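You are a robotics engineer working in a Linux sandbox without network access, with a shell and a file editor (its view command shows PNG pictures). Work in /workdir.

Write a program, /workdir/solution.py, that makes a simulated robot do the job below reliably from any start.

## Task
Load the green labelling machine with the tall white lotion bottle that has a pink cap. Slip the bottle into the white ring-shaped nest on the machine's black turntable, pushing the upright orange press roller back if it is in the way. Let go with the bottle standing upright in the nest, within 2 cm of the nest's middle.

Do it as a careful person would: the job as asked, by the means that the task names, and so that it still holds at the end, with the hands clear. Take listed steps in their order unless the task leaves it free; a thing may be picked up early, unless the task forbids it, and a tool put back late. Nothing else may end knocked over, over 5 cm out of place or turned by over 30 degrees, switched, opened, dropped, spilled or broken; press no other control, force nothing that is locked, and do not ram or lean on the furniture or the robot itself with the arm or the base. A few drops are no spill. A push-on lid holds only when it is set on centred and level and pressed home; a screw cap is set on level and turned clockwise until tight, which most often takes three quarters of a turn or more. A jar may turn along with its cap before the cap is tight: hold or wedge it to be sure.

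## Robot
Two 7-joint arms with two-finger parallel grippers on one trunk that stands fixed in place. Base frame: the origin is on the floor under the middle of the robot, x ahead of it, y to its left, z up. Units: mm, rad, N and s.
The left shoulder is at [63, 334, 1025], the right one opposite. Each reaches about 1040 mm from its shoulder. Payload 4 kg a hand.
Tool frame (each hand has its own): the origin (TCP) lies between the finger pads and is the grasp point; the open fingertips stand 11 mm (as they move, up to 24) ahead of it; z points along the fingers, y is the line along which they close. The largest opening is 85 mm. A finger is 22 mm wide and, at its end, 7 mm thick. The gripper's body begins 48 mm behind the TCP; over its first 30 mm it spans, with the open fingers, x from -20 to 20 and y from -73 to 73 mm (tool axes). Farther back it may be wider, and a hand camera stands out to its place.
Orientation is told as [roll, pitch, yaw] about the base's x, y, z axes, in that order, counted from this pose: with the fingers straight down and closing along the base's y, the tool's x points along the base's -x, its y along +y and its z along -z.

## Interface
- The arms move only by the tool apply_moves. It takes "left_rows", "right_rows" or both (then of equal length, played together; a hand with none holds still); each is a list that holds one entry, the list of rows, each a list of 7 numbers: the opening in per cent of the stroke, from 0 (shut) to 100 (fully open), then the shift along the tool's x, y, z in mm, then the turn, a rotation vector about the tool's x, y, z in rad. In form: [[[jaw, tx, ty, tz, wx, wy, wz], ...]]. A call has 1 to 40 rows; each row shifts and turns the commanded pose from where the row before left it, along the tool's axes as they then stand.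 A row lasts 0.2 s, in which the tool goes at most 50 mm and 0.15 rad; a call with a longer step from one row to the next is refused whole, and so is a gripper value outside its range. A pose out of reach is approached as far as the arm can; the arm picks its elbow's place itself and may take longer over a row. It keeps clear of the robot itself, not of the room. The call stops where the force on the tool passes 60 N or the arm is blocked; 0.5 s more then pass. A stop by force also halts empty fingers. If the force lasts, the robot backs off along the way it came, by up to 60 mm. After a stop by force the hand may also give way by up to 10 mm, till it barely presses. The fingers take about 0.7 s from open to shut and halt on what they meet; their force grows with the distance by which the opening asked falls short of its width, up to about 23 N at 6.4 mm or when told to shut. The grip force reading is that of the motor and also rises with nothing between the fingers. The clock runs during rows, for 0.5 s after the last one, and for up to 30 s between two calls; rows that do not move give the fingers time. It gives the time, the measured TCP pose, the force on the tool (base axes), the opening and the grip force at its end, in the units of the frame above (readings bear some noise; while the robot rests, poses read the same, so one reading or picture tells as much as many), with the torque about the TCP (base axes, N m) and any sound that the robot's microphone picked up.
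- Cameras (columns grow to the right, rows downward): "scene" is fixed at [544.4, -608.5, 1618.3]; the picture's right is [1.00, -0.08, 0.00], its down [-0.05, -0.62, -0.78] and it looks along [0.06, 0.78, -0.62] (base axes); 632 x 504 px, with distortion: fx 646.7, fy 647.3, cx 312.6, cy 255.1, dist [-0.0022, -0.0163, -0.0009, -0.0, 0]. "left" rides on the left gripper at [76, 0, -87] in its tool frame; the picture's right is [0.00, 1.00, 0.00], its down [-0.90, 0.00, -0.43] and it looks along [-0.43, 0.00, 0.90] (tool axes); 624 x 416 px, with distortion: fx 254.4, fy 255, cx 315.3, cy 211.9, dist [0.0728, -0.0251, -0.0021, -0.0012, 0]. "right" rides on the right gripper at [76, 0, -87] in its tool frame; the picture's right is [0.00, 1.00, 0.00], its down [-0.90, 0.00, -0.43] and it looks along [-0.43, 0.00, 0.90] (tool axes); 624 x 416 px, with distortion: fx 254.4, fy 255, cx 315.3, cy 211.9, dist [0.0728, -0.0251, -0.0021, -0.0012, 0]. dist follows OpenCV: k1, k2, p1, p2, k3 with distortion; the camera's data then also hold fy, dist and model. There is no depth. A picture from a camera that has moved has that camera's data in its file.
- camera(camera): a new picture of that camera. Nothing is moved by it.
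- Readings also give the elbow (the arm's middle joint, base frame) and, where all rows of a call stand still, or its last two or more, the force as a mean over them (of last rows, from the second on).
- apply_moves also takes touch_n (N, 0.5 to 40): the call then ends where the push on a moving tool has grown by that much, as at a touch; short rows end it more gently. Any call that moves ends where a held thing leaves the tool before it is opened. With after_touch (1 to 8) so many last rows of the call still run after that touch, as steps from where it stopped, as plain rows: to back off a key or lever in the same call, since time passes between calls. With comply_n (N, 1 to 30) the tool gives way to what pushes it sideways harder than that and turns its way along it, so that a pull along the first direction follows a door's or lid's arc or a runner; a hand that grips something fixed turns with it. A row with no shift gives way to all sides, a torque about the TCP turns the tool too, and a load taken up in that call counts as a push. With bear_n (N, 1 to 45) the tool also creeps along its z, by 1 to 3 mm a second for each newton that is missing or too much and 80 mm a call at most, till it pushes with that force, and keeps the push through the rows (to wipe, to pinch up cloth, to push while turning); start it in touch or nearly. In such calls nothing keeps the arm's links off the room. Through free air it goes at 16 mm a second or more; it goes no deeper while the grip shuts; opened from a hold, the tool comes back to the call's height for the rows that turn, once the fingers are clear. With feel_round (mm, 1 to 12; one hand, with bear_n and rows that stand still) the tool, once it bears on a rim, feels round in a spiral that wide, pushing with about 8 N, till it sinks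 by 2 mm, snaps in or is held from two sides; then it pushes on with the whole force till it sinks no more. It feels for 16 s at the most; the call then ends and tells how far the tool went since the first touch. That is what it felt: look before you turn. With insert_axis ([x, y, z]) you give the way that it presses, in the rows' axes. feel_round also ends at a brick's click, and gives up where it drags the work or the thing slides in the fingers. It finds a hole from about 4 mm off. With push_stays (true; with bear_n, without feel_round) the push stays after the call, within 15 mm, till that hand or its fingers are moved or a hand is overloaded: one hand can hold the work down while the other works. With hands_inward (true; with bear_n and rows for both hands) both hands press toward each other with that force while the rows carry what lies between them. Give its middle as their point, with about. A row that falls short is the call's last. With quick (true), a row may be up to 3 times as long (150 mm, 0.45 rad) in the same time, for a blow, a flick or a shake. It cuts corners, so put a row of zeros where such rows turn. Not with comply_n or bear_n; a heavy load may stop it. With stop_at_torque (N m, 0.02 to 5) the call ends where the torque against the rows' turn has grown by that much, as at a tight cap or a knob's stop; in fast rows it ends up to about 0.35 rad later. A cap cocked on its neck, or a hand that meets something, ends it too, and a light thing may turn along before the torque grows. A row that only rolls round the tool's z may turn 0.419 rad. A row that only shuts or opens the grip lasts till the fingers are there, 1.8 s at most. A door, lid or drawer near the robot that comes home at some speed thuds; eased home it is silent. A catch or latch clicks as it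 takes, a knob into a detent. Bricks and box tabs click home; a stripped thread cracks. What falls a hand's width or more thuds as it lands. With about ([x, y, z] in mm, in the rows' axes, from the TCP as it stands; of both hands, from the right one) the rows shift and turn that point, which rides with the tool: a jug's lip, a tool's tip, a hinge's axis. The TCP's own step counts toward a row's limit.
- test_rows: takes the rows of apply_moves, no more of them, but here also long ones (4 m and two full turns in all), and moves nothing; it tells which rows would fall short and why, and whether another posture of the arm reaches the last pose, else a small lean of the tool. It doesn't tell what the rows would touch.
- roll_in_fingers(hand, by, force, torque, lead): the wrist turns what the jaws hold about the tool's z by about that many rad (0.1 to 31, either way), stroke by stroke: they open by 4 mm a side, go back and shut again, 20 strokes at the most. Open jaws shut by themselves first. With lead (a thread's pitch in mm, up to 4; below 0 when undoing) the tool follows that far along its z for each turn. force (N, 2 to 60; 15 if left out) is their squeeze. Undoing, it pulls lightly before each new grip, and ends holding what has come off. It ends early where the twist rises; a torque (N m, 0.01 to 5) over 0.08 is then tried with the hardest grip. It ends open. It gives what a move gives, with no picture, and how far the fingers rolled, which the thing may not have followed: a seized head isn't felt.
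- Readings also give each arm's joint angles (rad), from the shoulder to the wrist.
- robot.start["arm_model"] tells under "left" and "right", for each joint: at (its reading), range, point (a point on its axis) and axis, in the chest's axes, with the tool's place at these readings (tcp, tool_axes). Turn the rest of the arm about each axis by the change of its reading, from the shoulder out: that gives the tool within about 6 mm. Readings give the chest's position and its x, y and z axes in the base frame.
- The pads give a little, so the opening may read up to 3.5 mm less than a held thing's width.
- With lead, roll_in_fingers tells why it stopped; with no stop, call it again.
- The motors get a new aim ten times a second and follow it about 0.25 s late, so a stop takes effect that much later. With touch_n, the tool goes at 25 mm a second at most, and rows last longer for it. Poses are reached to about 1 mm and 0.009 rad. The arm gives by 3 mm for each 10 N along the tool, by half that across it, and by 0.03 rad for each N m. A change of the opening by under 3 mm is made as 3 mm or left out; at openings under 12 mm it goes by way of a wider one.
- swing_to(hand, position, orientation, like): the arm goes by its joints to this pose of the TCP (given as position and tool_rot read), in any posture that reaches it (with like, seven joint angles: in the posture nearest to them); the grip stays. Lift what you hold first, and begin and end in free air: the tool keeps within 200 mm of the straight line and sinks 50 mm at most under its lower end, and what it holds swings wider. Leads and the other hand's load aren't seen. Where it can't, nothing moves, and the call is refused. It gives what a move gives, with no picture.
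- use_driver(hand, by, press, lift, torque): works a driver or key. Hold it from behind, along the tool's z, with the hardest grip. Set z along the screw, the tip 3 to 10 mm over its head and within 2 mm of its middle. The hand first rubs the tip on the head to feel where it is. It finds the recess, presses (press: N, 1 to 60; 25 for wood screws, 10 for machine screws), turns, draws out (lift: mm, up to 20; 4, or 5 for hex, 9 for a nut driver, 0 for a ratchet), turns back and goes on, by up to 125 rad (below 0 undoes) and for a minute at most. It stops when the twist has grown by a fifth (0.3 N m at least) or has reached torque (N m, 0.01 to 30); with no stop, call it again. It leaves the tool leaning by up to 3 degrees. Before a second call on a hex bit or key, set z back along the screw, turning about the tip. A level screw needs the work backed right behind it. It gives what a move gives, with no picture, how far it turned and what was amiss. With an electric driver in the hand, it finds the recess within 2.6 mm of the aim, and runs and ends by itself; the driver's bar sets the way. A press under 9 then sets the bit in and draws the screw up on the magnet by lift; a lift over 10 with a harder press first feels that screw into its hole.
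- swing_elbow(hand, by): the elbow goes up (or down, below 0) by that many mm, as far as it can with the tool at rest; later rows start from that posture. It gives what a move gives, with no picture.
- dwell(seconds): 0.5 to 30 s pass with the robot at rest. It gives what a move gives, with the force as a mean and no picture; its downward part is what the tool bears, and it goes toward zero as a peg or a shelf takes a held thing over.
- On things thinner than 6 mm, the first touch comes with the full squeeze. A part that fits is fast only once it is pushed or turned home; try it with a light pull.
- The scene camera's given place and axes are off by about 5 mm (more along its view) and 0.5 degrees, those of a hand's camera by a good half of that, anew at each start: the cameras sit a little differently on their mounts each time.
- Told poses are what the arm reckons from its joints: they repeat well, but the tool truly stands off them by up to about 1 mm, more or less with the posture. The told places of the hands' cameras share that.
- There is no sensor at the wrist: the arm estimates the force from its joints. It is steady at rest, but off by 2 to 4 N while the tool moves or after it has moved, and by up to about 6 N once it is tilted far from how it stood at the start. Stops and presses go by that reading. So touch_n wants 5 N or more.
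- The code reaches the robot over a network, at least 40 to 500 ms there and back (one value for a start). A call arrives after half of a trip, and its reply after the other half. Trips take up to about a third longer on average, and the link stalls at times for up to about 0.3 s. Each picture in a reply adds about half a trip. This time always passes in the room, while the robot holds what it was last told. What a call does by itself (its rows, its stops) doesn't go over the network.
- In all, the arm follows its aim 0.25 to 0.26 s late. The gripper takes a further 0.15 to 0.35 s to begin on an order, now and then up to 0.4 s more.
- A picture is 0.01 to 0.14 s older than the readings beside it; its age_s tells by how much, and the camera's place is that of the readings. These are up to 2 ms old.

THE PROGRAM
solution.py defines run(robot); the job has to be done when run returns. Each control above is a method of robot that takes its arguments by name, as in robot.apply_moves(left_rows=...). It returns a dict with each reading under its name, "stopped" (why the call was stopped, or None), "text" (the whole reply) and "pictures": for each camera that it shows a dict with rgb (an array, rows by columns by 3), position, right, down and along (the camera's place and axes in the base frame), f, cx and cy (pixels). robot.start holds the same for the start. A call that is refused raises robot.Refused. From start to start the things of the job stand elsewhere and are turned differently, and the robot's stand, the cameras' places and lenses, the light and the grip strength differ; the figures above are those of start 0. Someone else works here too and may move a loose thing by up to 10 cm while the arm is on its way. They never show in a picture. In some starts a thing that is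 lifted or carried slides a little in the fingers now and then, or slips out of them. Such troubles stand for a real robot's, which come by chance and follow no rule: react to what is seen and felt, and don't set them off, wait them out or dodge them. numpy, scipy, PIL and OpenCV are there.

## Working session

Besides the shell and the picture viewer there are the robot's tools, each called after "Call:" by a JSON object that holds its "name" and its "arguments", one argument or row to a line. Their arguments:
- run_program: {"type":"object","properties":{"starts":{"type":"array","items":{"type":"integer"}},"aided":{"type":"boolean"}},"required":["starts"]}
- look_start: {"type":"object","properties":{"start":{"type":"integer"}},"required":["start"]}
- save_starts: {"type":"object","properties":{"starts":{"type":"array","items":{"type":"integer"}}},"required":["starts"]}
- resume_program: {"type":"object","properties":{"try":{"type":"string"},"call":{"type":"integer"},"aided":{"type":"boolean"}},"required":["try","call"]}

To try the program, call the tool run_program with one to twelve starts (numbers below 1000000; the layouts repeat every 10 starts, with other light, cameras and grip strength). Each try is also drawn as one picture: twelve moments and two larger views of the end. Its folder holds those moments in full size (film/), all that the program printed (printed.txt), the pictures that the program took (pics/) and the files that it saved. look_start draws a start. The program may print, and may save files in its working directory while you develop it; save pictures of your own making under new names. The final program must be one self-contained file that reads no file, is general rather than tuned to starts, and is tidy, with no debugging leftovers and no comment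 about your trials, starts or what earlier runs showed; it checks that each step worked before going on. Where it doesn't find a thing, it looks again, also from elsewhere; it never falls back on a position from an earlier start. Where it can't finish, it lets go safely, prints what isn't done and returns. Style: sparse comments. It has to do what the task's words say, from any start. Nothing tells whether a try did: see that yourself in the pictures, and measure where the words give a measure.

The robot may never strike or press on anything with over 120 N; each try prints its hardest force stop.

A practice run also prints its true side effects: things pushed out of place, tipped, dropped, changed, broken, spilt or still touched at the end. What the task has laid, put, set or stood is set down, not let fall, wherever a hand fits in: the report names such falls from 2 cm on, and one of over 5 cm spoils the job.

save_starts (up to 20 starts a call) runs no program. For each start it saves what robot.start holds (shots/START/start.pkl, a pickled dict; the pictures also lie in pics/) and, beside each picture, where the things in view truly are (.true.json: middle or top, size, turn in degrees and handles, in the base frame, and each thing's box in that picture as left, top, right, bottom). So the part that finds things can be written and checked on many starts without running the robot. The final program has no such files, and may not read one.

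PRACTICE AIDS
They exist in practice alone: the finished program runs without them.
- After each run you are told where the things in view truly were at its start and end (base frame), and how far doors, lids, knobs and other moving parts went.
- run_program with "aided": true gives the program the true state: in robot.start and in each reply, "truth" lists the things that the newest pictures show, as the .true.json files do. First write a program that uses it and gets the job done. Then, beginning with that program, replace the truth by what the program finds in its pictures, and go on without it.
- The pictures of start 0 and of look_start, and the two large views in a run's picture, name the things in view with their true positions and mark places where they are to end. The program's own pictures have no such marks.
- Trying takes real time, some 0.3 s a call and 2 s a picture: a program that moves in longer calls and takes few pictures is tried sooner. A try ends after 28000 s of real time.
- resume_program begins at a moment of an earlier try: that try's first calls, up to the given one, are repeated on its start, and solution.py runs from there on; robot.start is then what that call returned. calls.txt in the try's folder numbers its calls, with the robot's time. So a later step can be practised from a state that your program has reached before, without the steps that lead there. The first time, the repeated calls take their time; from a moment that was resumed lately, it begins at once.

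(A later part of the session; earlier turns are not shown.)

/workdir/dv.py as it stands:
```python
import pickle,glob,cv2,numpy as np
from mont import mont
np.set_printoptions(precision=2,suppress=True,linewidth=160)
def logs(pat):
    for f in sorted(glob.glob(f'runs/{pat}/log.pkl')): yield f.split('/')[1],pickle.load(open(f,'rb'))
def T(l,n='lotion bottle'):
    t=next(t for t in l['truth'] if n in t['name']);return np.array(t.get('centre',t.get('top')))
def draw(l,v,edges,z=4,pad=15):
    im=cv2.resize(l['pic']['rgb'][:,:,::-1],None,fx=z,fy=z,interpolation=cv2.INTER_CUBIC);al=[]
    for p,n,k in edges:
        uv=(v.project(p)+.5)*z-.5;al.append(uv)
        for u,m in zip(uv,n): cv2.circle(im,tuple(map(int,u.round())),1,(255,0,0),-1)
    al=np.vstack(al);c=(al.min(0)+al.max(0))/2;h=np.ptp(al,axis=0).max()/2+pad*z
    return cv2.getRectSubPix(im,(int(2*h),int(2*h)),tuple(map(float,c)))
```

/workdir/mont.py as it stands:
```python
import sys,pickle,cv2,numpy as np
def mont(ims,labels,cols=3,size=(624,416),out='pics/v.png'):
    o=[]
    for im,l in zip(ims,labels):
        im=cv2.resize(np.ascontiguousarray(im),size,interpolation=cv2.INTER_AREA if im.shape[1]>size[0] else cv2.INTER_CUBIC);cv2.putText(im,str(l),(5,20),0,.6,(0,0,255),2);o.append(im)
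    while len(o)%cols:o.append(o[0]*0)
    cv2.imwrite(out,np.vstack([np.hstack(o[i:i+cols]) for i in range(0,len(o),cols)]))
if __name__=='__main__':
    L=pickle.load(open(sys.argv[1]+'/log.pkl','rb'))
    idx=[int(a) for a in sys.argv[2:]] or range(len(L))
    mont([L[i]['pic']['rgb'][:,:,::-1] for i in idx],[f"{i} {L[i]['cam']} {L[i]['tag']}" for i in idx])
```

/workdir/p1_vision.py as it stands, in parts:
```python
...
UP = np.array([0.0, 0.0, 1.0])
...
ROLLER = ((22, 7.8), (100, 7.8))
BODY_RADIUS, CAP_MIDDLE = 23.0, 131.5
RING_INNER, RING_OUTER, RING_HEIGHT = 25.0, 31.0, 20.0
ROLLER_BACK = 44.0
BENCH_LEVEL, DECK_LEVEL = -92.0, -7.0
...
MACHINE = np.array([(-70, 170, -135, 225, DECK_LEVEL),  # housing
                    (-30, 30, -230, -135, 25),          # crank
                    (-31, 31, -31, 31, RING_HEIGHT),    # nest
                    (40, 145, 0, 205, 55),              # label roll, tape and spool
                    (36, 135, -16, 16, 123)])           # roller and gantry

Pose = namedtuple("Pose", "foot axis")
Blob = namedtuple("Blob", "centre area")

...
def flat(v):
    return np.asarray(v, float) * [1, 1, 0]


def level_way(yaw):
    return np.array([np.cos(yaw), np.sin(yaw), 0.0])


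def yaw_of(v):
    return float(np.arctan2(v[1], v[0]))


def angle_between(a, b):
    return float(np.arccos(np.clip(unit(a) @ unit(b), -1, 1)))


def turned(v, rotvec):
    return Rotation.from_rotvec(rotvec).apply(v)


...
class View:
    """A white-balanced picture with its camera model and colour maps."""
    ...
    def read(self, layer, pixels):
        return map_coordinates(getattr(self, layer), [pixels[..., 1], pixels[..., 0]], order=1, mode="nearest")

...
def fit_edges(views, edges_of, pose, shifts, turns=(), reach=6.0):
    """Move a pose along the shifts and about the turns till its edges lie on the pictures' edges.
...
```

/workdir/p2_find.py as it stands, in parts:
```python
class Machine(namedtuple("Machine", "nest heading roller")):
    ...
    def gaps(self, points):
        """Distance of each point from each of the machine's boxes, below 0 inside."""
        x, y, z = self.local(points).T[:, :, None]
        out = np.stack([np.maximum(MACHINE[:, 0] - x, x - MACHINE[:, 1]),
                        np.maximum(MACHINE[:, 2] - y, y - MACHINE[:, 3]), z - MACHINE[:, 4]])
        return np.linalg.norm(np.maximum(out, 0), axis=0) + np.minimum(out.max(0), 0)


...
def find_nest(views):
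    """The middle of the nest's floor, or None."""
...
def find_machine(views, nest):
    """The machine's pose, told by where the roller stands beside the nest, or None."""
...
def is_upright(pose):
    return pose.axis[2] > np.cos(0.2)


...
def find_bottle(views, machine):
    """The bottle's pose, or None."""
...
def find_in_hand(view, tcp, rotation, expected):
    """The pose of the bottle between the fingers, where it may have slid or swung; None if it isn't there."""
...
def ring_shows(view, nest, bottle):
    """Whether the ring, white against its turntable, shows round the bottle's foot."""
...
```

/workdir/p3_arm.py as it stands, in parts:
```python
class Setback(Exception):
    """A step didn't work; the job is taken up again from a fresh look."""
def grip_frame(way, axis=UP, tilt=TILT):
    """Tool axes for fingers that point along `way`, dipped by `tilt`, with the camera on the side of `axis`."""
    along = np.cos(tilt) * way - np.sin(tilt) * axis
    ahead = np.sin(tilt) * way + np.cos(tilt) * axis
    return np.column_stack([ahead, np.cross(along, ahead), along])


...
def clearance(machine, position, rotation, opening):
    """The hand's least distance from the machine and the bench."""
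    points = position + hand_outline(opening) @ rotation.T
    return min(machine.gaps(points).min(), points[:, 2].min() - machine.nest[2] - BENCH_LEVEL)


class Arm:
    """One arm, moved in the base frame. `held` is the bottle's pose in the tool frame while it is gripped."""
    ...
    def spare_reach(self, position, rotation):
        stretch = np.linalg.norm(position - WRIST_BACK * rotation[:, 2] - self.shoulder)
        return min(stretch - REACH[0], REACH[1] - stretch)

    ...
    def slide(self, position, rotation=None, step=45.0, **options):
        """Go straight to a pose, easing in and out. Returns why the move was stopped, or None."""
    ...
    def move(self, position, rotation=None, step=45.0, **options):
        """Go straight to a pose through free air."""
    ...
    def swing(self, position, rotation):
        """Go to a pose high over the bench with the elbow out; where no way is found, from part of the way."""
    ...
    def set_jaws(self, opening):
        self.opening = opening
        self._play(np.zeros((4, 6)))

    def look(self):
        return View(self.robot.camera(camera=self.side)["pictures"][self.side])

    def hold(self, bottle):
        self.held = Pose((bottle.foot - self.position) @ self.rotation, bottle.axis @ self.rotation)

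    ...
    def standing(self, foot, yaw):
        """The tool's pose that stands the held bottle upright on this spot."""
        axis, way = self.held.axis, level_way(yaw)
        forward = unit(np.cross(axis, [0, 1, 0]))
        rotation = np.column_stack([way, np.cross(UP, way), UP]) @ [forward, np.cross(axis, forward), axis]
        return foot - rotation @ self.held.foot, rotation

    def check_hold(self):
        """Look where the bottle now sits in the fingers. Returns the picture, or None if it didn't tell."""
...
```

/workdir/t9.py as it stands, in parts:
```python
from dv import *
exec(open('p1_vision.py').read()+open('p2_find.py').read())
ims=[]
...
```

```bash
cd /workdir && python - <<'E'
from dv import *
seen={}
for name,L in logs('00[45]_*'):
    for l in L:
        for t in l['truth'] or []:
            if t['name'] not in seen: seen[t['name']]=1;print(name,{a:b for a,b in t.items() if a!='box'})
import json
print(json.load(open('shots/0/pics/000_scene.true.json')).keys())
E
```

```text
004_start1 {'name': 'lotion bottle', 'centre': [703.0, 135.0, 960.0], 'size': [46.0, 46.0, 140.0], 'yaw': -66.0, 'tilt': 0, 'foot_top_z': [890.0, 1030.0]}
004_start1 {'name': 'bottle labeller turntable nest', 'top': [759.0, -225.0, 982.0], 'size': [50.0, 50.0], 'yaw': -90.0}
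004_start1 {'name': 'bottle labeller press roller', 'centre': [806.0, -225.0, 1049.0], 'moves': 'slides', 'axis': [-1.0, 0.0, 0.0], 'now': -0.0, 'shut_open': [0.0, 26.0]}
004_start1 {'name': 'bottle labeller turntable', 'centre': [759.0, -225.0, 982.0], 'moves': 'turns', 'axis': [0.0, 0.0, 1.0], 'pivot': [759.0, -225.0, 978.0], 'now': -0.0, 'shut_open': [0.0, 360.0]}
004_start1 {'name': 'bottle labeller crank', 'centre': [759.0, -394.0, 981.0], 'handles': [[759.0, -415.0, 990.0]], 'moves': 'turns', 'axis': [0.0, -1.0, 0.0], 'pivot': [759.0, -365.0, 950.0], 'now': -0.0, 'shut_open': [0.0, 360.0]}
004_start1 {'name': 'checkweigher power switch', 'centre': [747.0, 280.0, 932.0], 'handles': [[744.0, 280.0, 935.0]], 'moves': 'turns', 'axis': [0.0, 1.0, 0.0], 'pivot': [749.0, 280.0, 930.0], 'now': -0.0, 'shut_open': [0.0, 24.0]}
004_start1 {'name': 'checkweigher tare key', 'centre': [747.0, 325.0, 932.0], 'handles': [[746.0, 325.0, 935.0]], 'moves': 'slides', 'axis': [0.46, 0.0, -0.89], 'now': -0.0, 'shut_open': [0.0, 3.0]}
004_start1 {'name': 'bottle labeller', 'centre': [809.0, -180.0, 997.0], 'size': [360.0, 240.0, 215.0], 'yaw': -90.0, 'tilt': 0, 'foot_top_z': [890.0, 1105.0]}
004_start1 {'name': 'fitted label roll', 'centre': [849.0, -70.0, 1000.0], 'size': [90.0, 86.0, 50.0], 'yaw': -90.0, 'tilt': 0, 'foot_top_z': [975.0, 1025.0]}
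004_start1 {'name': 'checkweigher platter', 'centre': [909.0, 370.0, 960.0], 'moves': 'slides', 'axis': [0.0, 0.0, -1.0], 'now': 0.5, 'shut_open': [0.0, 5.0]}
004_start1 {'name': 'blister sealer temp dial', 'centre': [732.0, -600.0, 956.0], 'handles': [[730.0, -600.0, 958.0]], 'moves': 'turns', 'axis': [0.78, 0.0, -0.63], 'pivot': [741.0, -600.0, 948.0], 'now': 0.0, 'shut_open': [0.0, 70.0]}
004_start1 {'name': 'blister sealer power switch', 'centre': [740.0, -665.0, 952.0], 'handles': [[736.0, -665.0, 954.0]], 'moves': 'turns', 'axis': [0.0, 1.0, 0.0], 'pivot': [743.0, -665.0, 951.0], 'now': -0.0, 'shut_open': [0.0, 24.0]}
004_start1 {'name': 'checkweigher', 'centre': [869.0, 370.0, 920.0], 'size': [240.0, 320.0, 60.0], 'yaw': -90.0, 'tilt': 0, 'foot_top_z': [890.0, 950.0]}
004_start1 {'name': 'cream pot', 'centre': [609.0, 580.0, 921.0], 'size': [62.0, 62.0, 62.0], 'yaw': -90.0, 'tilt': 0, 'foot_top_z': [890.0, 951.0]}
004_start1 {'name': 'narrow labelling cabinet drawer', 'centre': [711.0, -205.0, 677.0], 'handles': [[489.0, -205.0, 715.0]], 'moves': 'slides', 'axis': [-1.0, 0.0, 0.0], 'now': 0.0, 'shut_open': [0.0, 360.0]}
004_start9 {'name': 'narrow labelling cabinet key', 'centre': [565.0, -39.0, 560.0], 'handles': [[545.0, -45.0, 560.0]], 'moves': 'turns', 'axis': [1.0, 0.0, 0.0], 'pivot': [569.0, -45.0, 560.0], 'now': -0.0, 'shut_open': [0.0, 90.0]}
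005_start0 {'name': 'checkweigher plug', 'centre': [1242.0, 410.0, 1015.0], 'size': [36.0, 40.0, 43.0], 'yaw': -90.0, 'tilt': 90, 'foot_top_z': [995.0, 1035.0]}
005_start0 {'name': 'wide labelling cabinet right drawer', 'centre': [761.0, 350.0, 677.0], 'handles': [[539.0, 350.0, 715.0]], 'moves': 'slides', 'axis': [-1.0, 0.0, 0.0], 'now': 0.0, 'shut_open': [0.0, 360.0]}
005_start0 {'name': 'checkweigher cord', 'centre': [1178.0, 433.0, 913.0], 'corners': [[1085.0, 470.0, 920.0], [1230.0, 406.0, 922.0], [1231.0, 411.0, 971.0], [1085.0, 470.0, 920.0]], 'top_z': 985.0}
dict_keys(['time_s', 'things'])
```

```bash
cd /workdir && python - <<'E'
s=open('p1_vision.py').read()
s=s.replace('''Pose = namedtuple("Pose", "foot axis")''','''TOOL_DOWN = np.diag([-1.0, 1.0, -1.0])
STROKE, WRIST_BACK = 85.0, 310.0
REACH = (300.0, 710.0)
TILT = np.radians(25)
ELBOW_OUT = [-1.6, 0.33, -1.85, 1.82, 0.13, 0.29, 0.19]
# Places to look from: x, y outward, z, and the yaw outward.
LOOKOUTS = ((590, 270, 1260, -0.35), (540, 380, 1290, 0.1), (640, 200, 1280, -0.6), (480, 300, 1250, -0.8))
PARKED = (560, 400, 1260, -0.5)
TRAVEL_LEVEL = 175.0
GRIP_HEIGHT, GRIP_SETBACK = 82.0, 5.0
ATTEMPTS = 8

Pose = namedtuple("Pose", "foot axis")''')
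open('p1_vision.py','w').write(s)
E
cat > p4_job.py <<'E'


def side_pose(arm, x, y, z, yaw):
    return np.array([x, arm.outward * y, z], float), grip_frame(level_way(arm.outward * yaw))


def survey(robot, arms):
    """Find the machine and the bottle, looking from more places for as long as one of them is missing."""
    views, machine = [], None
    for lookout in LOOKOUTS:
        for arm in arms:
            arm.swing(*side_pose(arm, *lookout))
        views = [arm.look() for arm in arms] + views
        nest = find_nest(views)
        machine = None if nest is None else find_machine(views, nest)
        if machine is None:
            continue
        bottle = find_bottle(views[:2], machine)
        if bottle is None and lookout is not LOOKOUTS[0]:
            bottle = find_bottle([View(robot.camera(camera="scene")["pictures"]["scene"])], machine)
        if bottle is not None:
            return machine, bottle
    raise Setback("the bottle was not found" if machine else "the machine's nest was not found")


def is_seated(machine, bottle):
    offset = bottle.foot - machine.nest
    return is_upright(bottle) and np.linalg.norm(flat(offset)) < 12 and abs(offset[2]) < 10


def nest_yaw(arm, machine):
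    """The yaw nearest to the machine's heading at which this arm reaches over the nest, or None."""
    over = machine.nest + (GRIP_HEIGHT + RING_HEIGHT + 35) * UP
    for off in sorted(np.radians(np.arange(-45, 46, 3)), key=abs):
        if arm.spare_reach(over, grip_frame(level_way(machine.heading + off))) > 8:
            return machine.heading + off
    return None


def measure_machine(arm, machine, yaw):
    """Measure ring and roller with the hand turned as it will hold the bottle, so that camera errors cancel."""
    way, views = level_way(yaw), []
    for back, up in ((70, 182), (25, 120)):
        arm.move(machine.nest - back * way + up * UP, grip_frame(way))
        views.append(arm.look())
        ring, match = fit_edges(views, ring_edges, Pose(machine.nest, UP), 20 * np.eye(3), reach=10)
        machine = find_machine(views, ring.foot) if match > 0.6 else None
        if machine is None:
            raise Setback("the nest was not where it had been seen")
    return machine


def clear_nest(arm, machine, yaw):
    """Measure the machine, pushing its roller back with shut fingers while that is in the bottle's way."""
    for _ in range(4):
        machine = measure_machine(arm, machine, yaw)
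        if machine.roller > ROLLER_BACK - 7:
            return machine
        push, rotation = level_way(machine.heading), grip_frame(level_way(yaw))
        tip = machine.nest + 72 * UP - ROLLER[0][1] * push - 25 * level_way(yaw)
        arm.move(tip + (machine.roller - 25) * push + 50 * UP, rotation)
        arm.set_jaws(0)
        arm.move(tip + (machine.roller - 15) * push, step=15, touch_n=10)
        arm.slide(tip + (ROLLER_BACK + 2) * push, step=4)
        arm.move(tip - 20 * push + 30 * UP, step=20)
        arm.set_jaws(STROKE)
    raise Setback("the roller did not stay back")


def plan_grip(arm, machine, bottle):
    """The best side grip on the standing bottle, or None."""
    facing, grips = yaw_of(bottle.foot - arm.shoulder), []
    for off, rise, opening in product(np.radians(np.arange(-90, 91, 6)), (0, 7, 14), (STROKE, 68)):
        way = level_way(facing + off)
        position, rotation = bottle.foot + (GRIP_HEIGHT + rise) * UP - GRIP_SETBACK * way, grip_frame(way)
        approach = 75 * way - 30 * UP
        room = min(clearance(machine, position - s * approach, rotation, opening) for s in (0, 0.3, 0.6, 1))
        lifted = flat(position) + (machine.nest[2] + TRAVEL_LEVEL) * UP
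        reach = min(arm.spare_reach(p, rotation) for p in (position, position - approach, lifted))
        if room > 2 and reach > 0:
            cost = abs(off) + 0.03 * rise + 0.02 * (STROKE - opening) + 0.3 * max(14 - room, 0)
            grips.append(Grip(cost + 0.02 * max(20 - reach, 0), position, rotation, opening, approach))
    return min(grips, key=lambda g: g.cost, default=None)


def choose_arm(arms, machine, bottle):
    """The arm that can take the bottle to the nest with the least strain."""
    options = []
    for arm in arms:
        yaw, grip = nest_yaw(arm, machine), plan_grip(arm, machine, bottle)
        if yaw is not None and grip is not None:
            stretch = np.linalg.norm(grip.position - arm.shoulder)
            options.append((grip.cost + abs(yaw - machine.heading) + stretch / 300, arm))
    if not options:
        raise Setback("no hand can take the bottle where it is")
    return min(options, key=lambda o: o[0])[1]


def rise(arm, machine):
    """Draw the empty hand back from whatever it is near, and up to where it travels."""
    height = machine.nest[2] + TRAVEL_LEVEL - arm.position[2]
    if height > 15:
        arm.slide(arm.position - 45 * arm.rotation[:, 2], step=20)
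        arm.slide(flat(arm.position) + (machine.nest[2] + TRAVEL_LEVEL) * UP)


def reach_for(arm, machine, bottle):
    """Bring the open fingers round the bottle, looking again at each stage in case it has been moved."""
    stage = 0
    for _ in range(10):
        grip = plan_grip(arm, machine, bottle)
        if grip is None:
            raise Setback("the bottle stands where this hand can't take it")
        before = grip.position - grip.approach
        if stage == 0:
            rise(arm, machine)
            arm.move(flat(before) + (machine.nest[2] + TRAVEL_LEVEL) * UP, grip.rotation)
        elif stage < 3:
            arm.opening = grip.opening
            arm.move(before + 65 * (2 - stage) * UP, grip.rotation)
        else:
            arm.move(grip.position, step=10, touch_n=8)
            return bottle
        seen = find_bottle([arm.look()], machine)
        if seen is None or not is_upright(seen):
            raise Setback("the bottle no longer stands where it was seen")
        moved = np.linalg.norm(flat(seen.foot - bottle.foot)) > (30, 15, 8)[stage]
        bottle, stage = seen, 0 if moved else stage + 1
    raise Setback("the bottle does not stay put")


def take(arm, machine, bottle):
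    """Grip the bottle, and tell where it stood."""
    bottle = reach_for(arm, machine, bottle)
    seen = find_in_hand(arm.look(), arm.position, arm.rotation, bottle)
    if seen is None or np.linalg.norm(flat(seen.foot - bottle.foot)) > 10:
        raise Setback("the bottle is not between the fingers")
    arm.set_jaws(0)
    if abs(arm.width - 2 * BODY_RADIUS + 2) > 5:
        raise Setback("the fingers did not close on the bottle's body")
    arm.hold(seen)
    arm.check_hold()
    return flat(arm.bottle.foot) + seen.foot[2] * UP


def carry(arm, foot, yaw, stretch=110.0):
    """Take the bottle upright along a straight line, looking every so often how it sits in the fingers."""
    start, start_yaw = arm.bottle.foot, arm.yaw
    turn = (yaw - start_yaw + np.pi) % (2 * np.pi) - np.pi
    for share in np.linspace(0, 1, 2 + int(np.linalg.norm(foot - start) / stretch))[1:]:
        arm.move(*arm.standing(start + share * (foot - start), start_yaw + share * turn), step=30)
        view = arm.check_hold()
    return view


def carry_over(arm, machine, spot, yaw):
    """Lift the bottle above whatever lies on the way, and take it over a spot."""
    start = arm.bottle.foot
    path = flat(np.linspace(start, spot, 40)) + (machine.nest[2] + BENCH_LEVEL) * UP
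    below = machine.gaps(path).min(0) < BODY_RADIUS + 10
    level = machine.nest[2] + max(MACHINE[below, 4], default=BENCH_LEVEL) + 35
    for foot, heading in ((start, arm.yaw), (spot, yaw)):
        carry(arm, flat(foot) + max(level, spot[2]) * UP, heading)


def line_up(arm, machine, yaw, aim):
    """Bring the bottle's foot just over the ring, as the hand's camera sees the two."""
    foot = aim + (RING_HEIGHT + 7) * UP
    for _ in range(7):
        position, rotation = arm.standing(foot, yaw)
        if clearance(machine, position - (RING_HEIGHT + 7) * UP, rotation, arm.width) < 0:
            raise Setback("the bottle sits too crooked in the fingers")
        if arm.slide(position, rotation, step=10, touch_n=10):
            arm.slide(arm.position + 15 * UP)
        view = arm.check_hold()
        bottle = arm.bottle
        miss = bottle.foot - foot
        if view is None or np.linalg.norm(flat(miss)) > 0.7 or abs(miss[2]) > 3 or angle_between(bottle.axis, UP) > 0.02:
            continue
        if not ring_shows(view, machine.nest, bottle):
            raise Setback("the ring is not under the bottle")
        return
    raise Setback("the bottle could not be lined up with the nest")


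def seat(arm, machine, yaw):
    """Lower the bottle into the ring till it stands on the floor; from the rim, try again a little aside."""
    for x, y in ((0, 0), (0, 0), (-2, 0), (2, 0), (0, 2), (0, -2), (-4, 0), (4, 0)):
        line_up(arm, machine, yaw, machine.nest + turned([x, y, 0], yaw * UP))
        for _ in range(2):
            touched = arm.slide(arm.position - (arm.bottle.foot[2] - machine.nest[2] + 6) * UP, step=4, touch_n=8)
            arm.check_hold()
            height = arm.bottle.foot[2] - machine.nest[2]
            if height < 4:
                return
            if height > RING_HEIGHT - 4:
                break
        arm.slide(arm.position + (RING_HEIGHT + 7 - height) * UP, step=10)
    raise Setback("the bottle did not go into the ring")


def let_go(arm, machine):
    arm.set_jaws(min(max(arm.width, 2 * BODY_RADIUS) + 22, STROKE))
    arm.held = None
    arm.slide(arm.position - 90 * level_way(arm.yaw) + 40 * UP, step=20)
    arm.set_jaws(STROKE)


def put_back(arm, machine, spot, yaw):
    """Stand the held bottle on a free spot."""
    if arm.bottle.foot[2] > spot[2] + 10:
        carry_over(arm, machine, spot + 15 * UP, yaw)
        carry(arm, spot + 15 * UP, yaw)
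        arm.slide(arm.position - 25 * UP, step=4, touch_n=8)
    let_go(arm, machine)


def load(arm, machine, bottle):
    """One go at the job with one arm. Returns the bottle's pose as seen afterwards, or None."""
    yaw = nest_yaw(arm, machine)
    machine = clear_nest(arm, machine, yaw)
    spot = take(arm, machine, bottle)
    spot_yaw = arm.yaw
    try:
        over = machine.nest + (RING_HEIGHT + 35) * UP
        carry_over(arm, machine, over - 60 * level_way(machine.heading), yaw)
        carry(arm, over, yaw)
        seat(arm, machine, yaw)
    except Setback:
        if arm.width > 12:
            put_back(arm, machine, spot, spot_yaw)
        raise
    let_go(arm, machine)
    bottle = find_bottle([arm.look()], machine)
    if bottle is None or not is_seated(machine, bottle):
        raise Setback("the bottle was not seen standing in the nest")
    rise(arm, machine)


def run(robot):
    arms = [Arm(robot, side) for side in ("left", "right")]
    for _ in range(ATTEMPTS):
        machine = arm = None
        try:
            machine, bottle = survey(robot, arms)
            if not is_seated(machine, bottle):
                if not is_upright(bottle):
                    print("lying", bottle)
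                    return
                arm = choose_arm(arms, machine, bottle)
                idle = arms[arm is arms[0]]
                idle.slide(*side_pose(idle, *PARKED))
                load(arm, machine, bottle)
            print("Done: the bottle stands in the nest.")
            return
        except Setback as setback:
            print(f"Setback: {setback}.")
            if arm is not None:
                arm.held = None
                if arm.opening < 60:
                    arm.set_jaws(68)
                rise(arm, machine)
                arm.set_jaws(STROKE)
    print("Not done: the bottle does not stand in the nest.")
E
sed -i 's/^Blob = namedtuple("Blob", "centre area")/&\nGrip = namedtuple("Grip", "cost position rotation opening approach")/' p1_vision.py
cat > dev_tail.py <<'E'


# ---- development logging ----
import pickle as _pk, traceback as _tb
np.set_printoptions(precision=2, suppress=True, linewidth=200)
_LOG = []
_F = open("trace.txt", "w")
def _t(*a):
    print(*a, file=_F, flush=True)
def _truth(r):
    return next((t for t in r.get("truth") or [] if t["name"] == "lotion bottle"), None)
class _Spy:
    def __init__(s, r):
        s._r, s.start, s.Refused, s.last, s.n = r, r.start, r.Refused, r.start, 0
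    def __getattr__(s, name):
        def call(**kw):
            who = "/".join(f.name for f in _tb.extract_stack()[:-1] if f.filename.endswith("solution.py") and f.name not in ("run", "_run", "_play", "wrapped", "<listcomp>"))
            try:
                r = getattr(s._r, name)(**kw)
            except s.Refused as e:
                _t("REFUSED", name, who, e); raise
            s.n += 1
            if name == "camera":
                c = kw["camera"]
                _LOG.append(dict(n=s.n, tag=who, cam=c, pic=r["pictures"][c], truth=r.get("truth"), last={k: v for k, v in s.last.items() if k != "pictures"}))
                b = _truth(r)
                _t(s.n, "  cam", c, who, *((b["centre"], b["tilt"]) if b else ()))
            else:
                s.last = r
                h = kw.get("hand") or ("left" if "left_rows" in kw else "right")
                _t(s.n, r["time_s"], h[0], who, np.array(r[h + "_position"]), "F", np.array(r[h + "_contact_force"]).round(), "w", r[h + "_width"], "q", np.round(r[h + "_joint angles"], 1), r["stopped"] or "",
                   *[l for l in r["text"].split("\n") if "sound" in l or "heard" in l])
            return r
        return call
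def _watch(name):
    f = globals()[name]
    def wrapped(*a, **k):
        r = f(*a, **k)
        extra = ""
        if name == "find_in_hand" and r is not None:
            extra = f"grip {(a[1] - r.foot) @ r.axis:.1f} tilt {np.degrees(r.axis[:2])}"
        if name == "plan_grip" and r is not None:
            _t("    =", name, round(r.cost, 2), r.position, round(np.degrees(yaw_of(r.approach))), r.opening); return r
        _t("    =", name, *(r if isinstance(r, tuple) else (r,)), extra)
        return r
    globals()[name] = wrapped
for _n in ("find_nest", "find_machine", "find_bottle", "find_in_hand", "plan_grip", "ring_shows"):
    _watch(_n)
_run = run
def run(robot):
    spy = _Spy(robot)
    try:
        if "_before" in globals():
            _before(spy)
        _run(spy)
    finally:
        _pk.dump(_LOG, open("log.pkl", "wb"))
E
cat > build.sh <<'E'
#!/bin/bash
# build.sh [extra files]: concatenates the parts into solution.py
cat p1_vision.py p2_find.py p3_arm.py p4_job.py "$@" > solution.py && python -m py_compile solution.py
E
chmod +x build.sh; cp solution.py explore.py; ./build.sh dev_tail.py; head -c 300 p2_find.py | cat -A | head -3
```

```text
$
class Machine(namedtuple("Machine", "nest heading roller")):$
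    """The nest's floor, the yaw from there to the roller, and the roller's distance from the nest's middle."""$
```

Call:
{"name": "run_program", "arguments": {
  "starts": [0,4,8],
  "aided": true
}}

```text
start 0: the program ran to its end; ended at 70 s after 45 calls; force stops 0; side effects: none; picture: runs/006_start0/film.png
truly, at the start (base frame, mm): lotion bottle middle [944.0, 210.0, 960.0], turned 65.0 degrees; bottle labeller turntable nest top [809.0, -125.0, 982.0], turned -90.0 degrees
truly, at the end (base frame, mm): lotion bottle middle [809.0, -125.0, 1052.0], turned 75.0 degrees; bottle labeller turntable nest top [809.0, -125.0, 982.0], turned -90.0 degrees; bottle labeller press roller middle [856.0, -125.0, 1049.0], slid to -0.0 (shut 0.0, open 26.0); bottle labeller turntable middle [809.0, -125.0, 982.0], turned to 0.0 degrees (shut 0.0, open 360.0); bottle labeller crank middle [809.0, -294.0, 981.0], turned to 0.0 degrees (shut 0.0, open 360.0); bottle labeller middle [859.0, -80.0, 997.0], turned -90.0 degrees; fitted label roll middle [899.0, 30.0, 1000.0], turned -90.0 degrees; blister sealer power switch middle [790.0, -565.0, 952.0], turned to -0.0 degrees (shut 0.0, open 24.0)
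truly, parts that move: checkweigher power switch turns from 0 (shut) to 24 (open) degrees: -0 at the start, -0 to -0 on the way, -0 at the end; checkweigher tare key slides from 0 (shut) to 3 (open) mm: -0 at the start, -0 to -0 on the way, -0 at the end; bottle labeller crank turns from 0 (shut) to 360 (open) degrees: -0 at the start, -0 to -0 on the way, 0 at the end; bottle labeller press roller slides from 0 (shut) to 26 (open) mm: -0 at the start, -0 to -0 on the way, -0 at the end; bottle labeller turntable turns from 0 (shut) to 360 (open) degrees: -0 at the start, -0 to -0 on the way, 0 at the end; blister sealer temp dial turns from 0 (shut) to 70 (open) degrees: 0 at the start, 0 to 0 on the way, 0 at the end; blister sealer power switch turns from 0 (shut) to 24 (open) degrees: -0 at the start, -0 to -0 on the way, -0 at the end; narrow labelling cabinet drawer slides from 0 (shut) to 360 (open) mm: 0 at the start, 0 to 0 on the way, 0 at the end
Done: the bottle stands in the nest.

start 4: the program ran to its end; ended at 76 s after 47 calls; force stops 0; side effects: none; picture: runs/006_start4/film.png
truly, at the start (base frame, mm): lotion bottle middle [724.0, 156.0, 960.0], turned 44.0 degrees; bottle labeller turntable nest top [809.0, -175.0, 982.0], turned -90.0 degrees; cream pot middle [659.0, 630.0, 921.0], turned -90.0 degrees
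truly, at the end (base frame, mm): lotion bottle middle [809.0, -176.0, 1052.0], turned 48.0 degrees; bottle labeller turntable nest top [809.0, -175.0, 982.0], turned -90.0 degrees; bottle labeller press roller middle [856.0, -175.0, 1049.0], slid to -0.0 (shut 0.0, open 26.0); bottle labeller turntable middle [809.0, -175.0, 982.0], turned to -0.0 degrees (shut 0.0, open 360.0); bottle labeller middle [859.0, -130.0, 997.0], turned -90.0 degrees; bottle labeller crank middle [809.0, -344.0, 981.0], turned to -0.0 degrees (shut 0.0, open 360.0); fitted label roll middle [899.0, -20.0, 1000.0], turned -90.0 degrees; blister sealer temp dial middle [782.0, -550.0, 956.0], turned to 0.0 degrees (shut 0.0, open 70.0); blister sealer power switch middle [790.0, -615.0, 952.0], turned to -0.0 degrees (shut 0.0, open 24.0)
truly, parts that move: checkweigher power switch turns from 0 (shut) to 24 (open) degrees: -0 at the start, -0 to -0 on the way, -0 at the end; checkweigher tare key slides from 0 (shut) to 3 (open) mm: -0 at the start, -0 to -0 on the way, -0 at the end; bottle labeller press roller slides from 0 (shut) to 26 (open) mm: -0 at the start, -0 to -0 on the way, -0 at the end; bottle labeller crank turns from 0 (shut) to 360 (open) degrees: -0 at the start, -0 to -0 on the way, -0 at the end; bottle labeller turntable turns from 0 (shut) to 360 (open) degrees: -0 at the start, -0 to -0 on the way, -0 at the end; blister sealer temp dial turns from 0 (shut) to 70 (open) degrees: 0 at the start, 0 to 0 on the way, 0 at the end; blister sealer power switch turns from 0 (shut) to 24 (open) degrees: -0 at the start, -0 to -0 on the way, -0 at the end; narrow labelling cabinet drawer slides from 0 (shut) to 360 (open) mm: 0 at the start, 0 to 0 on the way, 0 at the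 end
Done: the bottle stands in the nest.

start 8: the program ran to its end; ended at 72 s after 45 calls; force stops 0; side effects: none; picture: runs/006_start8/film.png
truly, at the start (base frame, mm): lotion bottle middle [815.0, 141.0, 960.0], turned 70.0 degrees; bottle labeller turntable nest top [759.0, -125.0, 982.0], turned -90.0 degrees
truly, at the end (base frame, mm): lotion bottle middle [759.0, -125.0, 1052.0], turned 133.0 degrees; bottle labeller turntable nest top [759.0, -125.0, 982.0], turned -90.0 degrees; bottle labeller press roller middle [806.0, -125.0, 1049.0], slid to -0.0 (shut 0.0, open 26.0); bottle labeller turntable middle [759.0, -125.0, 982.0], turned to -0.0 degrees (shut 0.0, open 360.0); bottle labeller crank middle [759.0, -294.0, 981.0], turned to -0.0 degrees (shut 0.0, open 360.0); bottle labeller middle [809.0, -80.0, 997.0], turned -90.0 degrees; fitted label roll middle [849.0, 30.0, 1000.0], turned -90.0 degrees; blister sealer temp dial middle [732.0, -500.0, 956.0], turned to 0.0 degrees (shut 0.0, open 70.0); blister sealer power switch middle [740.0, -565.0, 952.0], turned to -0.0 degrees (shut 0.0, open 24.0)
truly, parts that move: checkweigher power switch turns from 0 (shut) to 24 (open) degrees: -0 at the start, -0 to -0 on the way, -0 at the end; checkweigher tare key slides from 0 (shut) to 3 (open) mm: -0 at the start, -0 to -0 on the way, -0 at the end; bottle labeller crank turns from 0 (shut) to 360 (open) degrees: -0 at the start, -0 to -0 on the way, -0 at the end; bottle labeller press roller slides from 0 (shut) to 26 (open) mm: -0 at the start, -0 to -0 on the way, -0 at the end; bottle labeller turntable turns from 0 (shut) to 360 (open) degrees: -0 at the start, -0 to -0 on the way, -0 at the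 end; blister sealer temp dial turns from 0 (shut) to 70 (open) degrees: 0 at the start, 0 to 0 on the way, 0 at the end; blister sealer power switch turns from 0 (shut) to 24 (open) degrees: -0 at the start, -0 to -0 on the way, -0 at the end; checkweigher platter slides from 0 (shut) to 5 (open) mm: 0.5 at the start, 0.5 to 0.5 on the way, 0.5 at the end
Done: the bottle stands in the nest.
```

```bash
cd /workdir && cut -c1-190 runs/006_start8/trace.txt; grep -h -A3 REFUSED runs/006_start4/trace.txt | cut -c1-200
```

```text
1 7.7 l survey/swing [ 589.7  269.5 1259.5] F [-1. -1. -3.] w 85.1 q [-1.7  0.3 -1.9  1.8  0.1  0.3  0.2] 
2 15.4 r survey/swing [ 590.1 -270.1 1260. ] F [-1.  2. -1.] w 85.1 q [-1.7  0.3 -1.9  1.8  0.2  0.3  0.2] 
3   cam left survey/look [815.0, 141.0, 960.0] 0
4   cam right survey/look [815.0, 141.0, 960.0] 0
    = find_nest [ 762.19 -125.99  977.45] 
    = find_machine [ 762.19 -125.99  977.45] 0.002888223810314472 42.79870302119912 
    = find_bottle [816.67 141.16 887.69] [0. 0. 1.] 
    = plan_grip 1.05 [814.36 145.59 976.69] -62 85.0
    = plan_grip None 
5 17.8 r slide [ 560.6 -400.2 1260.1] F [-1.  2. -3.] w 85.1 q [-1.7  0.8 -1.9  1.7  0.3  0.7  0.5] 
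6 22.3 l load/clear_nest/measure_machine/move/slide [ 692.2 -125.7 1162.3] F [-2.  1. -2.] w 85.1 q [-1.8 -1.  -1.6  1.  -0.6  0.7 -0.5] 
7   cam left load/clear_nest/measure_machine/look [815.0, 141.0, 960.0] 0
    = find_machine [ 760.05 -123.92  976.66] 0.00537927473905594 44.20155588826501 
8 23.8 l load/clear_nest/measure_machine/move/slide [ 734.7 -124.7 1096.4] F [-2. -0. -1.] w 85.1 q [-1.8 -1.1 -1.7  1.  -0.7  0.6 -0.5] 
9   cam left load/clear_nest/measure_machine/look [815.0, 141.0, 960.0] 0
    = find_machine [ 759.93 -123.64  976.53] 0.006334277708740853 44.12106643854444 
    = plan_grip 1.05 [814.36 145.59 976.69] -62 85.0
10 25.6 l load/take/reach_for/rise/slide [ 692.9 -124.9 1116.6] F [-0. -1. -3.] w 85.1 q [-1.7 -1.1 -1.7  1.1 -0.7  0.6 -0.4] 
11 26.8 l load/take/reach_for/rise/slide [ 693.5 -124.6 1151.1] F [-2.  0. -4.] w 85.1 q [-1.8 -1.  -1.6  1.1 -0.7  0.7 -0.4] 
12 32.4 l load/take/reach_for/move/slide [ 779.3  212.  1151.5] F [ 0. -1.  0.] w 85.1 q [-3.  -1.1 -1.6  0.9 -2.4  1.9  1.5] 
13   cam left load/take/reach_for/look [815.0, 141.0, 960.0] 0
    = find_bottle [816.29 140.48 887.2 ] [0. 0. 1.] 
    = plan_grip 1.06 [813.98 144.92 976.2 ] -62 85.0
14 34.1 l load/take/reach_for/move/slide [ 779.6  210.7 1070.8] F [ 1. -1.  2.] w 85.1 q [-2.9 -1.2 -1.7  1.1 -2.3  1.9  1.6] 
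15   cam left load/take/reach_for/look [815.0, 141.0, 960.0] 0
    = find_bottle [816.46 140.87 887.24] [0. 0. 1.] 
    = plan_grip 1.05 [814.15 145.3  976.24] -62 85.0
16 35.7 l load/take/reach_for/move/slide [ 779.5  211.9 1006.2] F [ 0. -1.  0.] w 85.1 q [-2.9 -1.3 -1.7  1.2 -2.4  1.9  1.7] 
17   cam left load/take/reach_for/look [815.0, 141.0, 960.0] 0
    = find_bottle [816.45 141.43 886.51] [0. 0. 1.] 
    = plan_grip 1.09 [814.13 145.86 975.51] -62 85.0
18 40.3 l load/take/reach_for/move/slide [814.3 146.2 975.5] F [ 1. -1.  0.] w 85.1 q [-2.8 -1.3 -1.7  1.1 -2.4  1.8  1.7] 
19   cam left load/take/look [815.0, 141.0, 960.0] 0
    = find_in_hand [816.52 141.25 886.07] [0. 0. 1.] grip 89.4 tilt [0.08 0.16]
20 42.9 l load/take/set_jaws [814.  146.2 975.6] F [ 0. -1.  1.] w 43.9 q [-2.8 -1.3 -1.7  1.1 -2.4  1.8  1.7] 
21   cam left load/take/check_hold/look [817.0, 141.0, 960.0] 0
    = find_in_hand [818.31 141.14 885.26] [0. 0. 1.] grip 90.3 tilt [0.18 0.04]
22 44.8 l load/carry_over/carry/move/slide [ 814.2  145.2 1065.8] F [ 0. -1. -4.] w 43.9 q [-2.8 -1.2 -1.7  1.  -2.3  1.8  1.6] 
23   cam left load/carry_over/carry/check_hold/look [817.0, 141.0, 1051.0] 0
    = find_in_hand [818.75 140.44 975.15] [-0.   -0.01  1.  ] grip 90.6 tilt [-0.07 -0.34]
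24 46.7 l load/carry_over/carry/move/slide [ 813.7  147.6 1157.7] F [ 1. -2. -3.] w 43.9 q [-2.9 -1.1 -1.7  0.8 -2.3  1.8  1.4] 
25   cam left load/carry_over/carry/check_hold/look [816.0, 143.0, 1142.0] 0
    = find_in_hand [ 818.07  141.48 1067.45] [-0.    0.01  1.  ] grip 90.3 tilt [-0.02  0.32]
26 48.6 l load/carry_over/carry/move/slide [ 772.4   55.7 1156.9] F [-0.  0. -4.] w 43.9 q [-2.4 -1.1 -1.4  1.3 -2.2  1.5  1.3] 
27   cam left load/carry_over/carry/check_hold/look [777.0, 53.0, 1141.0] 0
    = find_in_hand [ 778.87   53.25 1066.83] [ 0. -0.  1.] grip 90.1 tilt [ 0.02 -0.21]
28 50.5 l load/carry_over/carry/move/slide [ 731.9  -35.3 1156.9] F [-2. -0. -4.] w 43.9 q [-1.9 -1.2 -1.2  1.4 -2.   1.1  0.8] 
29   cam left load/carry_over/carry/check_hold/look [737.0, -37.0, 1142.0] 0
    = find_in_hand [ 738.79  -36.04 1066.25] [ 0. -0.  1.] grip 90.6 tilt [ 0.11 -0.03]
30 52.8 l load/carry_over/carry/move/slide [ 694.1 -125.5 1157.8] F [-0.  1. -4.] w 43.9 q [-1.8 -1.3 -1.   1.1 -1.4  1.1 -0.2] 
31   cam left load/carry_over/carry/check_hold/look [699.0, -126.0, 1143.0] 0
    = find_in_hand [ 700.57 -123.78 1067.27] [0. 0. 1.] grip 90.5 tilt [0.29 0.02]
32 55.3 l load/carry/move/slide [ 753.  -124.9 1123.1] F [-3.  1. -2.] w 43.9 q [-2.  -1.4 -1.   0.9 -1.4  1.  -0.3] 
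33   cam left load/carry/check_hold/look [759.0, -125.0, 1108.0] 1
    = find_in_hand [ 760.3  -122.88 1032.82] [-0. -0.  1.] grip 90.3 tilt [-0.21 -0.09]
34 57.7 l load/seat/line_up/slide [ 752.1 -126.1 1093.3] F [-1.  0. -2.] w 43.9 q [-1.9 -1.4 -1.1  1.  -1.5  1.  -0.3] 
35   cam left load/seat/line_up/check_hold/look [757.0, -126.0, 1078.0] 0
    = find_in_hand [ 759.   -124.22 1002.68] [0. 0. 1.] grip 90.6 tilt [0.15 0.24]
36 58.8 l load/seat/line_up/slide [ 752.9 -125.3 1094.2] F [-1.  1. -3.] w 43.9 q [-1.9 -1.4 -1.1  1.  -1.5  0.9 -0.2] 
37   cam left load/seat/line_up/check_hold/look [758.0, -126.0, 1079.0] 1
    = find_in_hand [ 759.84 -123.71 1003.74] [-0. -0.  1.] grip 90.5 tilt [-0.19 -0.09]
    = ring_shows True 
38 62.3 l load/seat/slide [ 752.4 -125.4 1067.3] F [-0. -2.  4.] w 43.9 q [-1.9 -1.5 -1.1  1.  -1.5  0.9 -0.2] 
39   cam left load/seat/check_hold/look [758.0, -125.0, 1052.0] 1
    = find_in_hand [ 760.86 -123.54  976.85] [-0.01  0.    1.  ] grip 90.5 tilt [-0.64  0.15]
40 65.6 l load/let_go/set_jaws [ 752.7 -125.1 1066.3] F [-1. -1. -2.] w 68.0 q [-1.9 -1.5 -1.1  1.  -1.5  0.9 -0.2] 
41 67.8 l load/let_go/slide [ 662.6 -125.5 1100.8] F [-1. -0. -2.] w 68.0 q [-1.7 -1.4 -1.   1.3 -1.5  1.  -0.1] 
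42 69.6 l load/let_go/set_jaws [ 662.8 -125.4 1100.8] F [-1. -0. -2.] w 85.1 q [-1.7 -1.4 -1.   1.3 -1.5  1.  -0.1] 
43   cam left load/look [759.0, -125.0, 1052.0] 0
    = find_bottle [ 758.74 -123.08  978.43] [0. 0. 1.] 
44 71.3 l load/rise/slide [ 621.8 -125.9 1119.4] F [-3.  0. -3.] w 85.1 q [-1.6 -1.4 -1.   1.3 -1.4  1.  -0.1] 
45 72.3 l load/rise/slide [ 621.7 -124.9 1151.5] F [-3.  2. -4.] w 85.1 q [-1.6 -1.4 -1.   1.3 -1.4  1.1 -0.1] 
```

View /workdir/runs/006_start8/film.png

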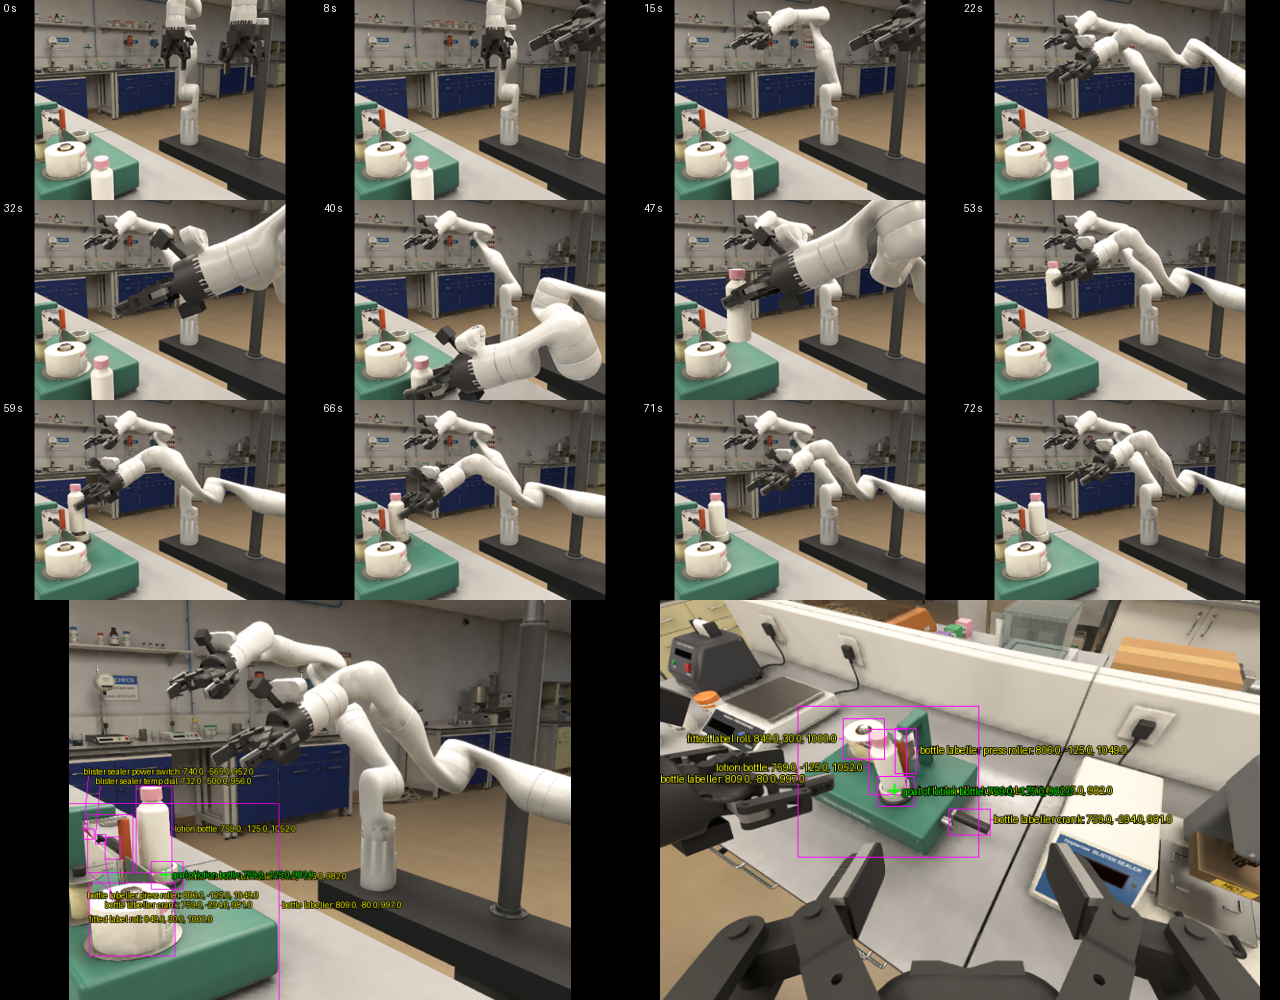

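```bash
cd /workdir && python - <<'E'
s=open('dev_tail.py').read()
s=s.replace('''*[l for l in r["text"].split("\\n") if "sound" in l or "heard" in l])''','''*[l for l in r["text"].split("\\n") if not l.startswith(("left_", "right_", "chest", "time_s", "truth"))][:3])''')
open('dev_tail.py','w').write(s)
E
./build.sh dev_tail.py
```

```text
(no output)
```

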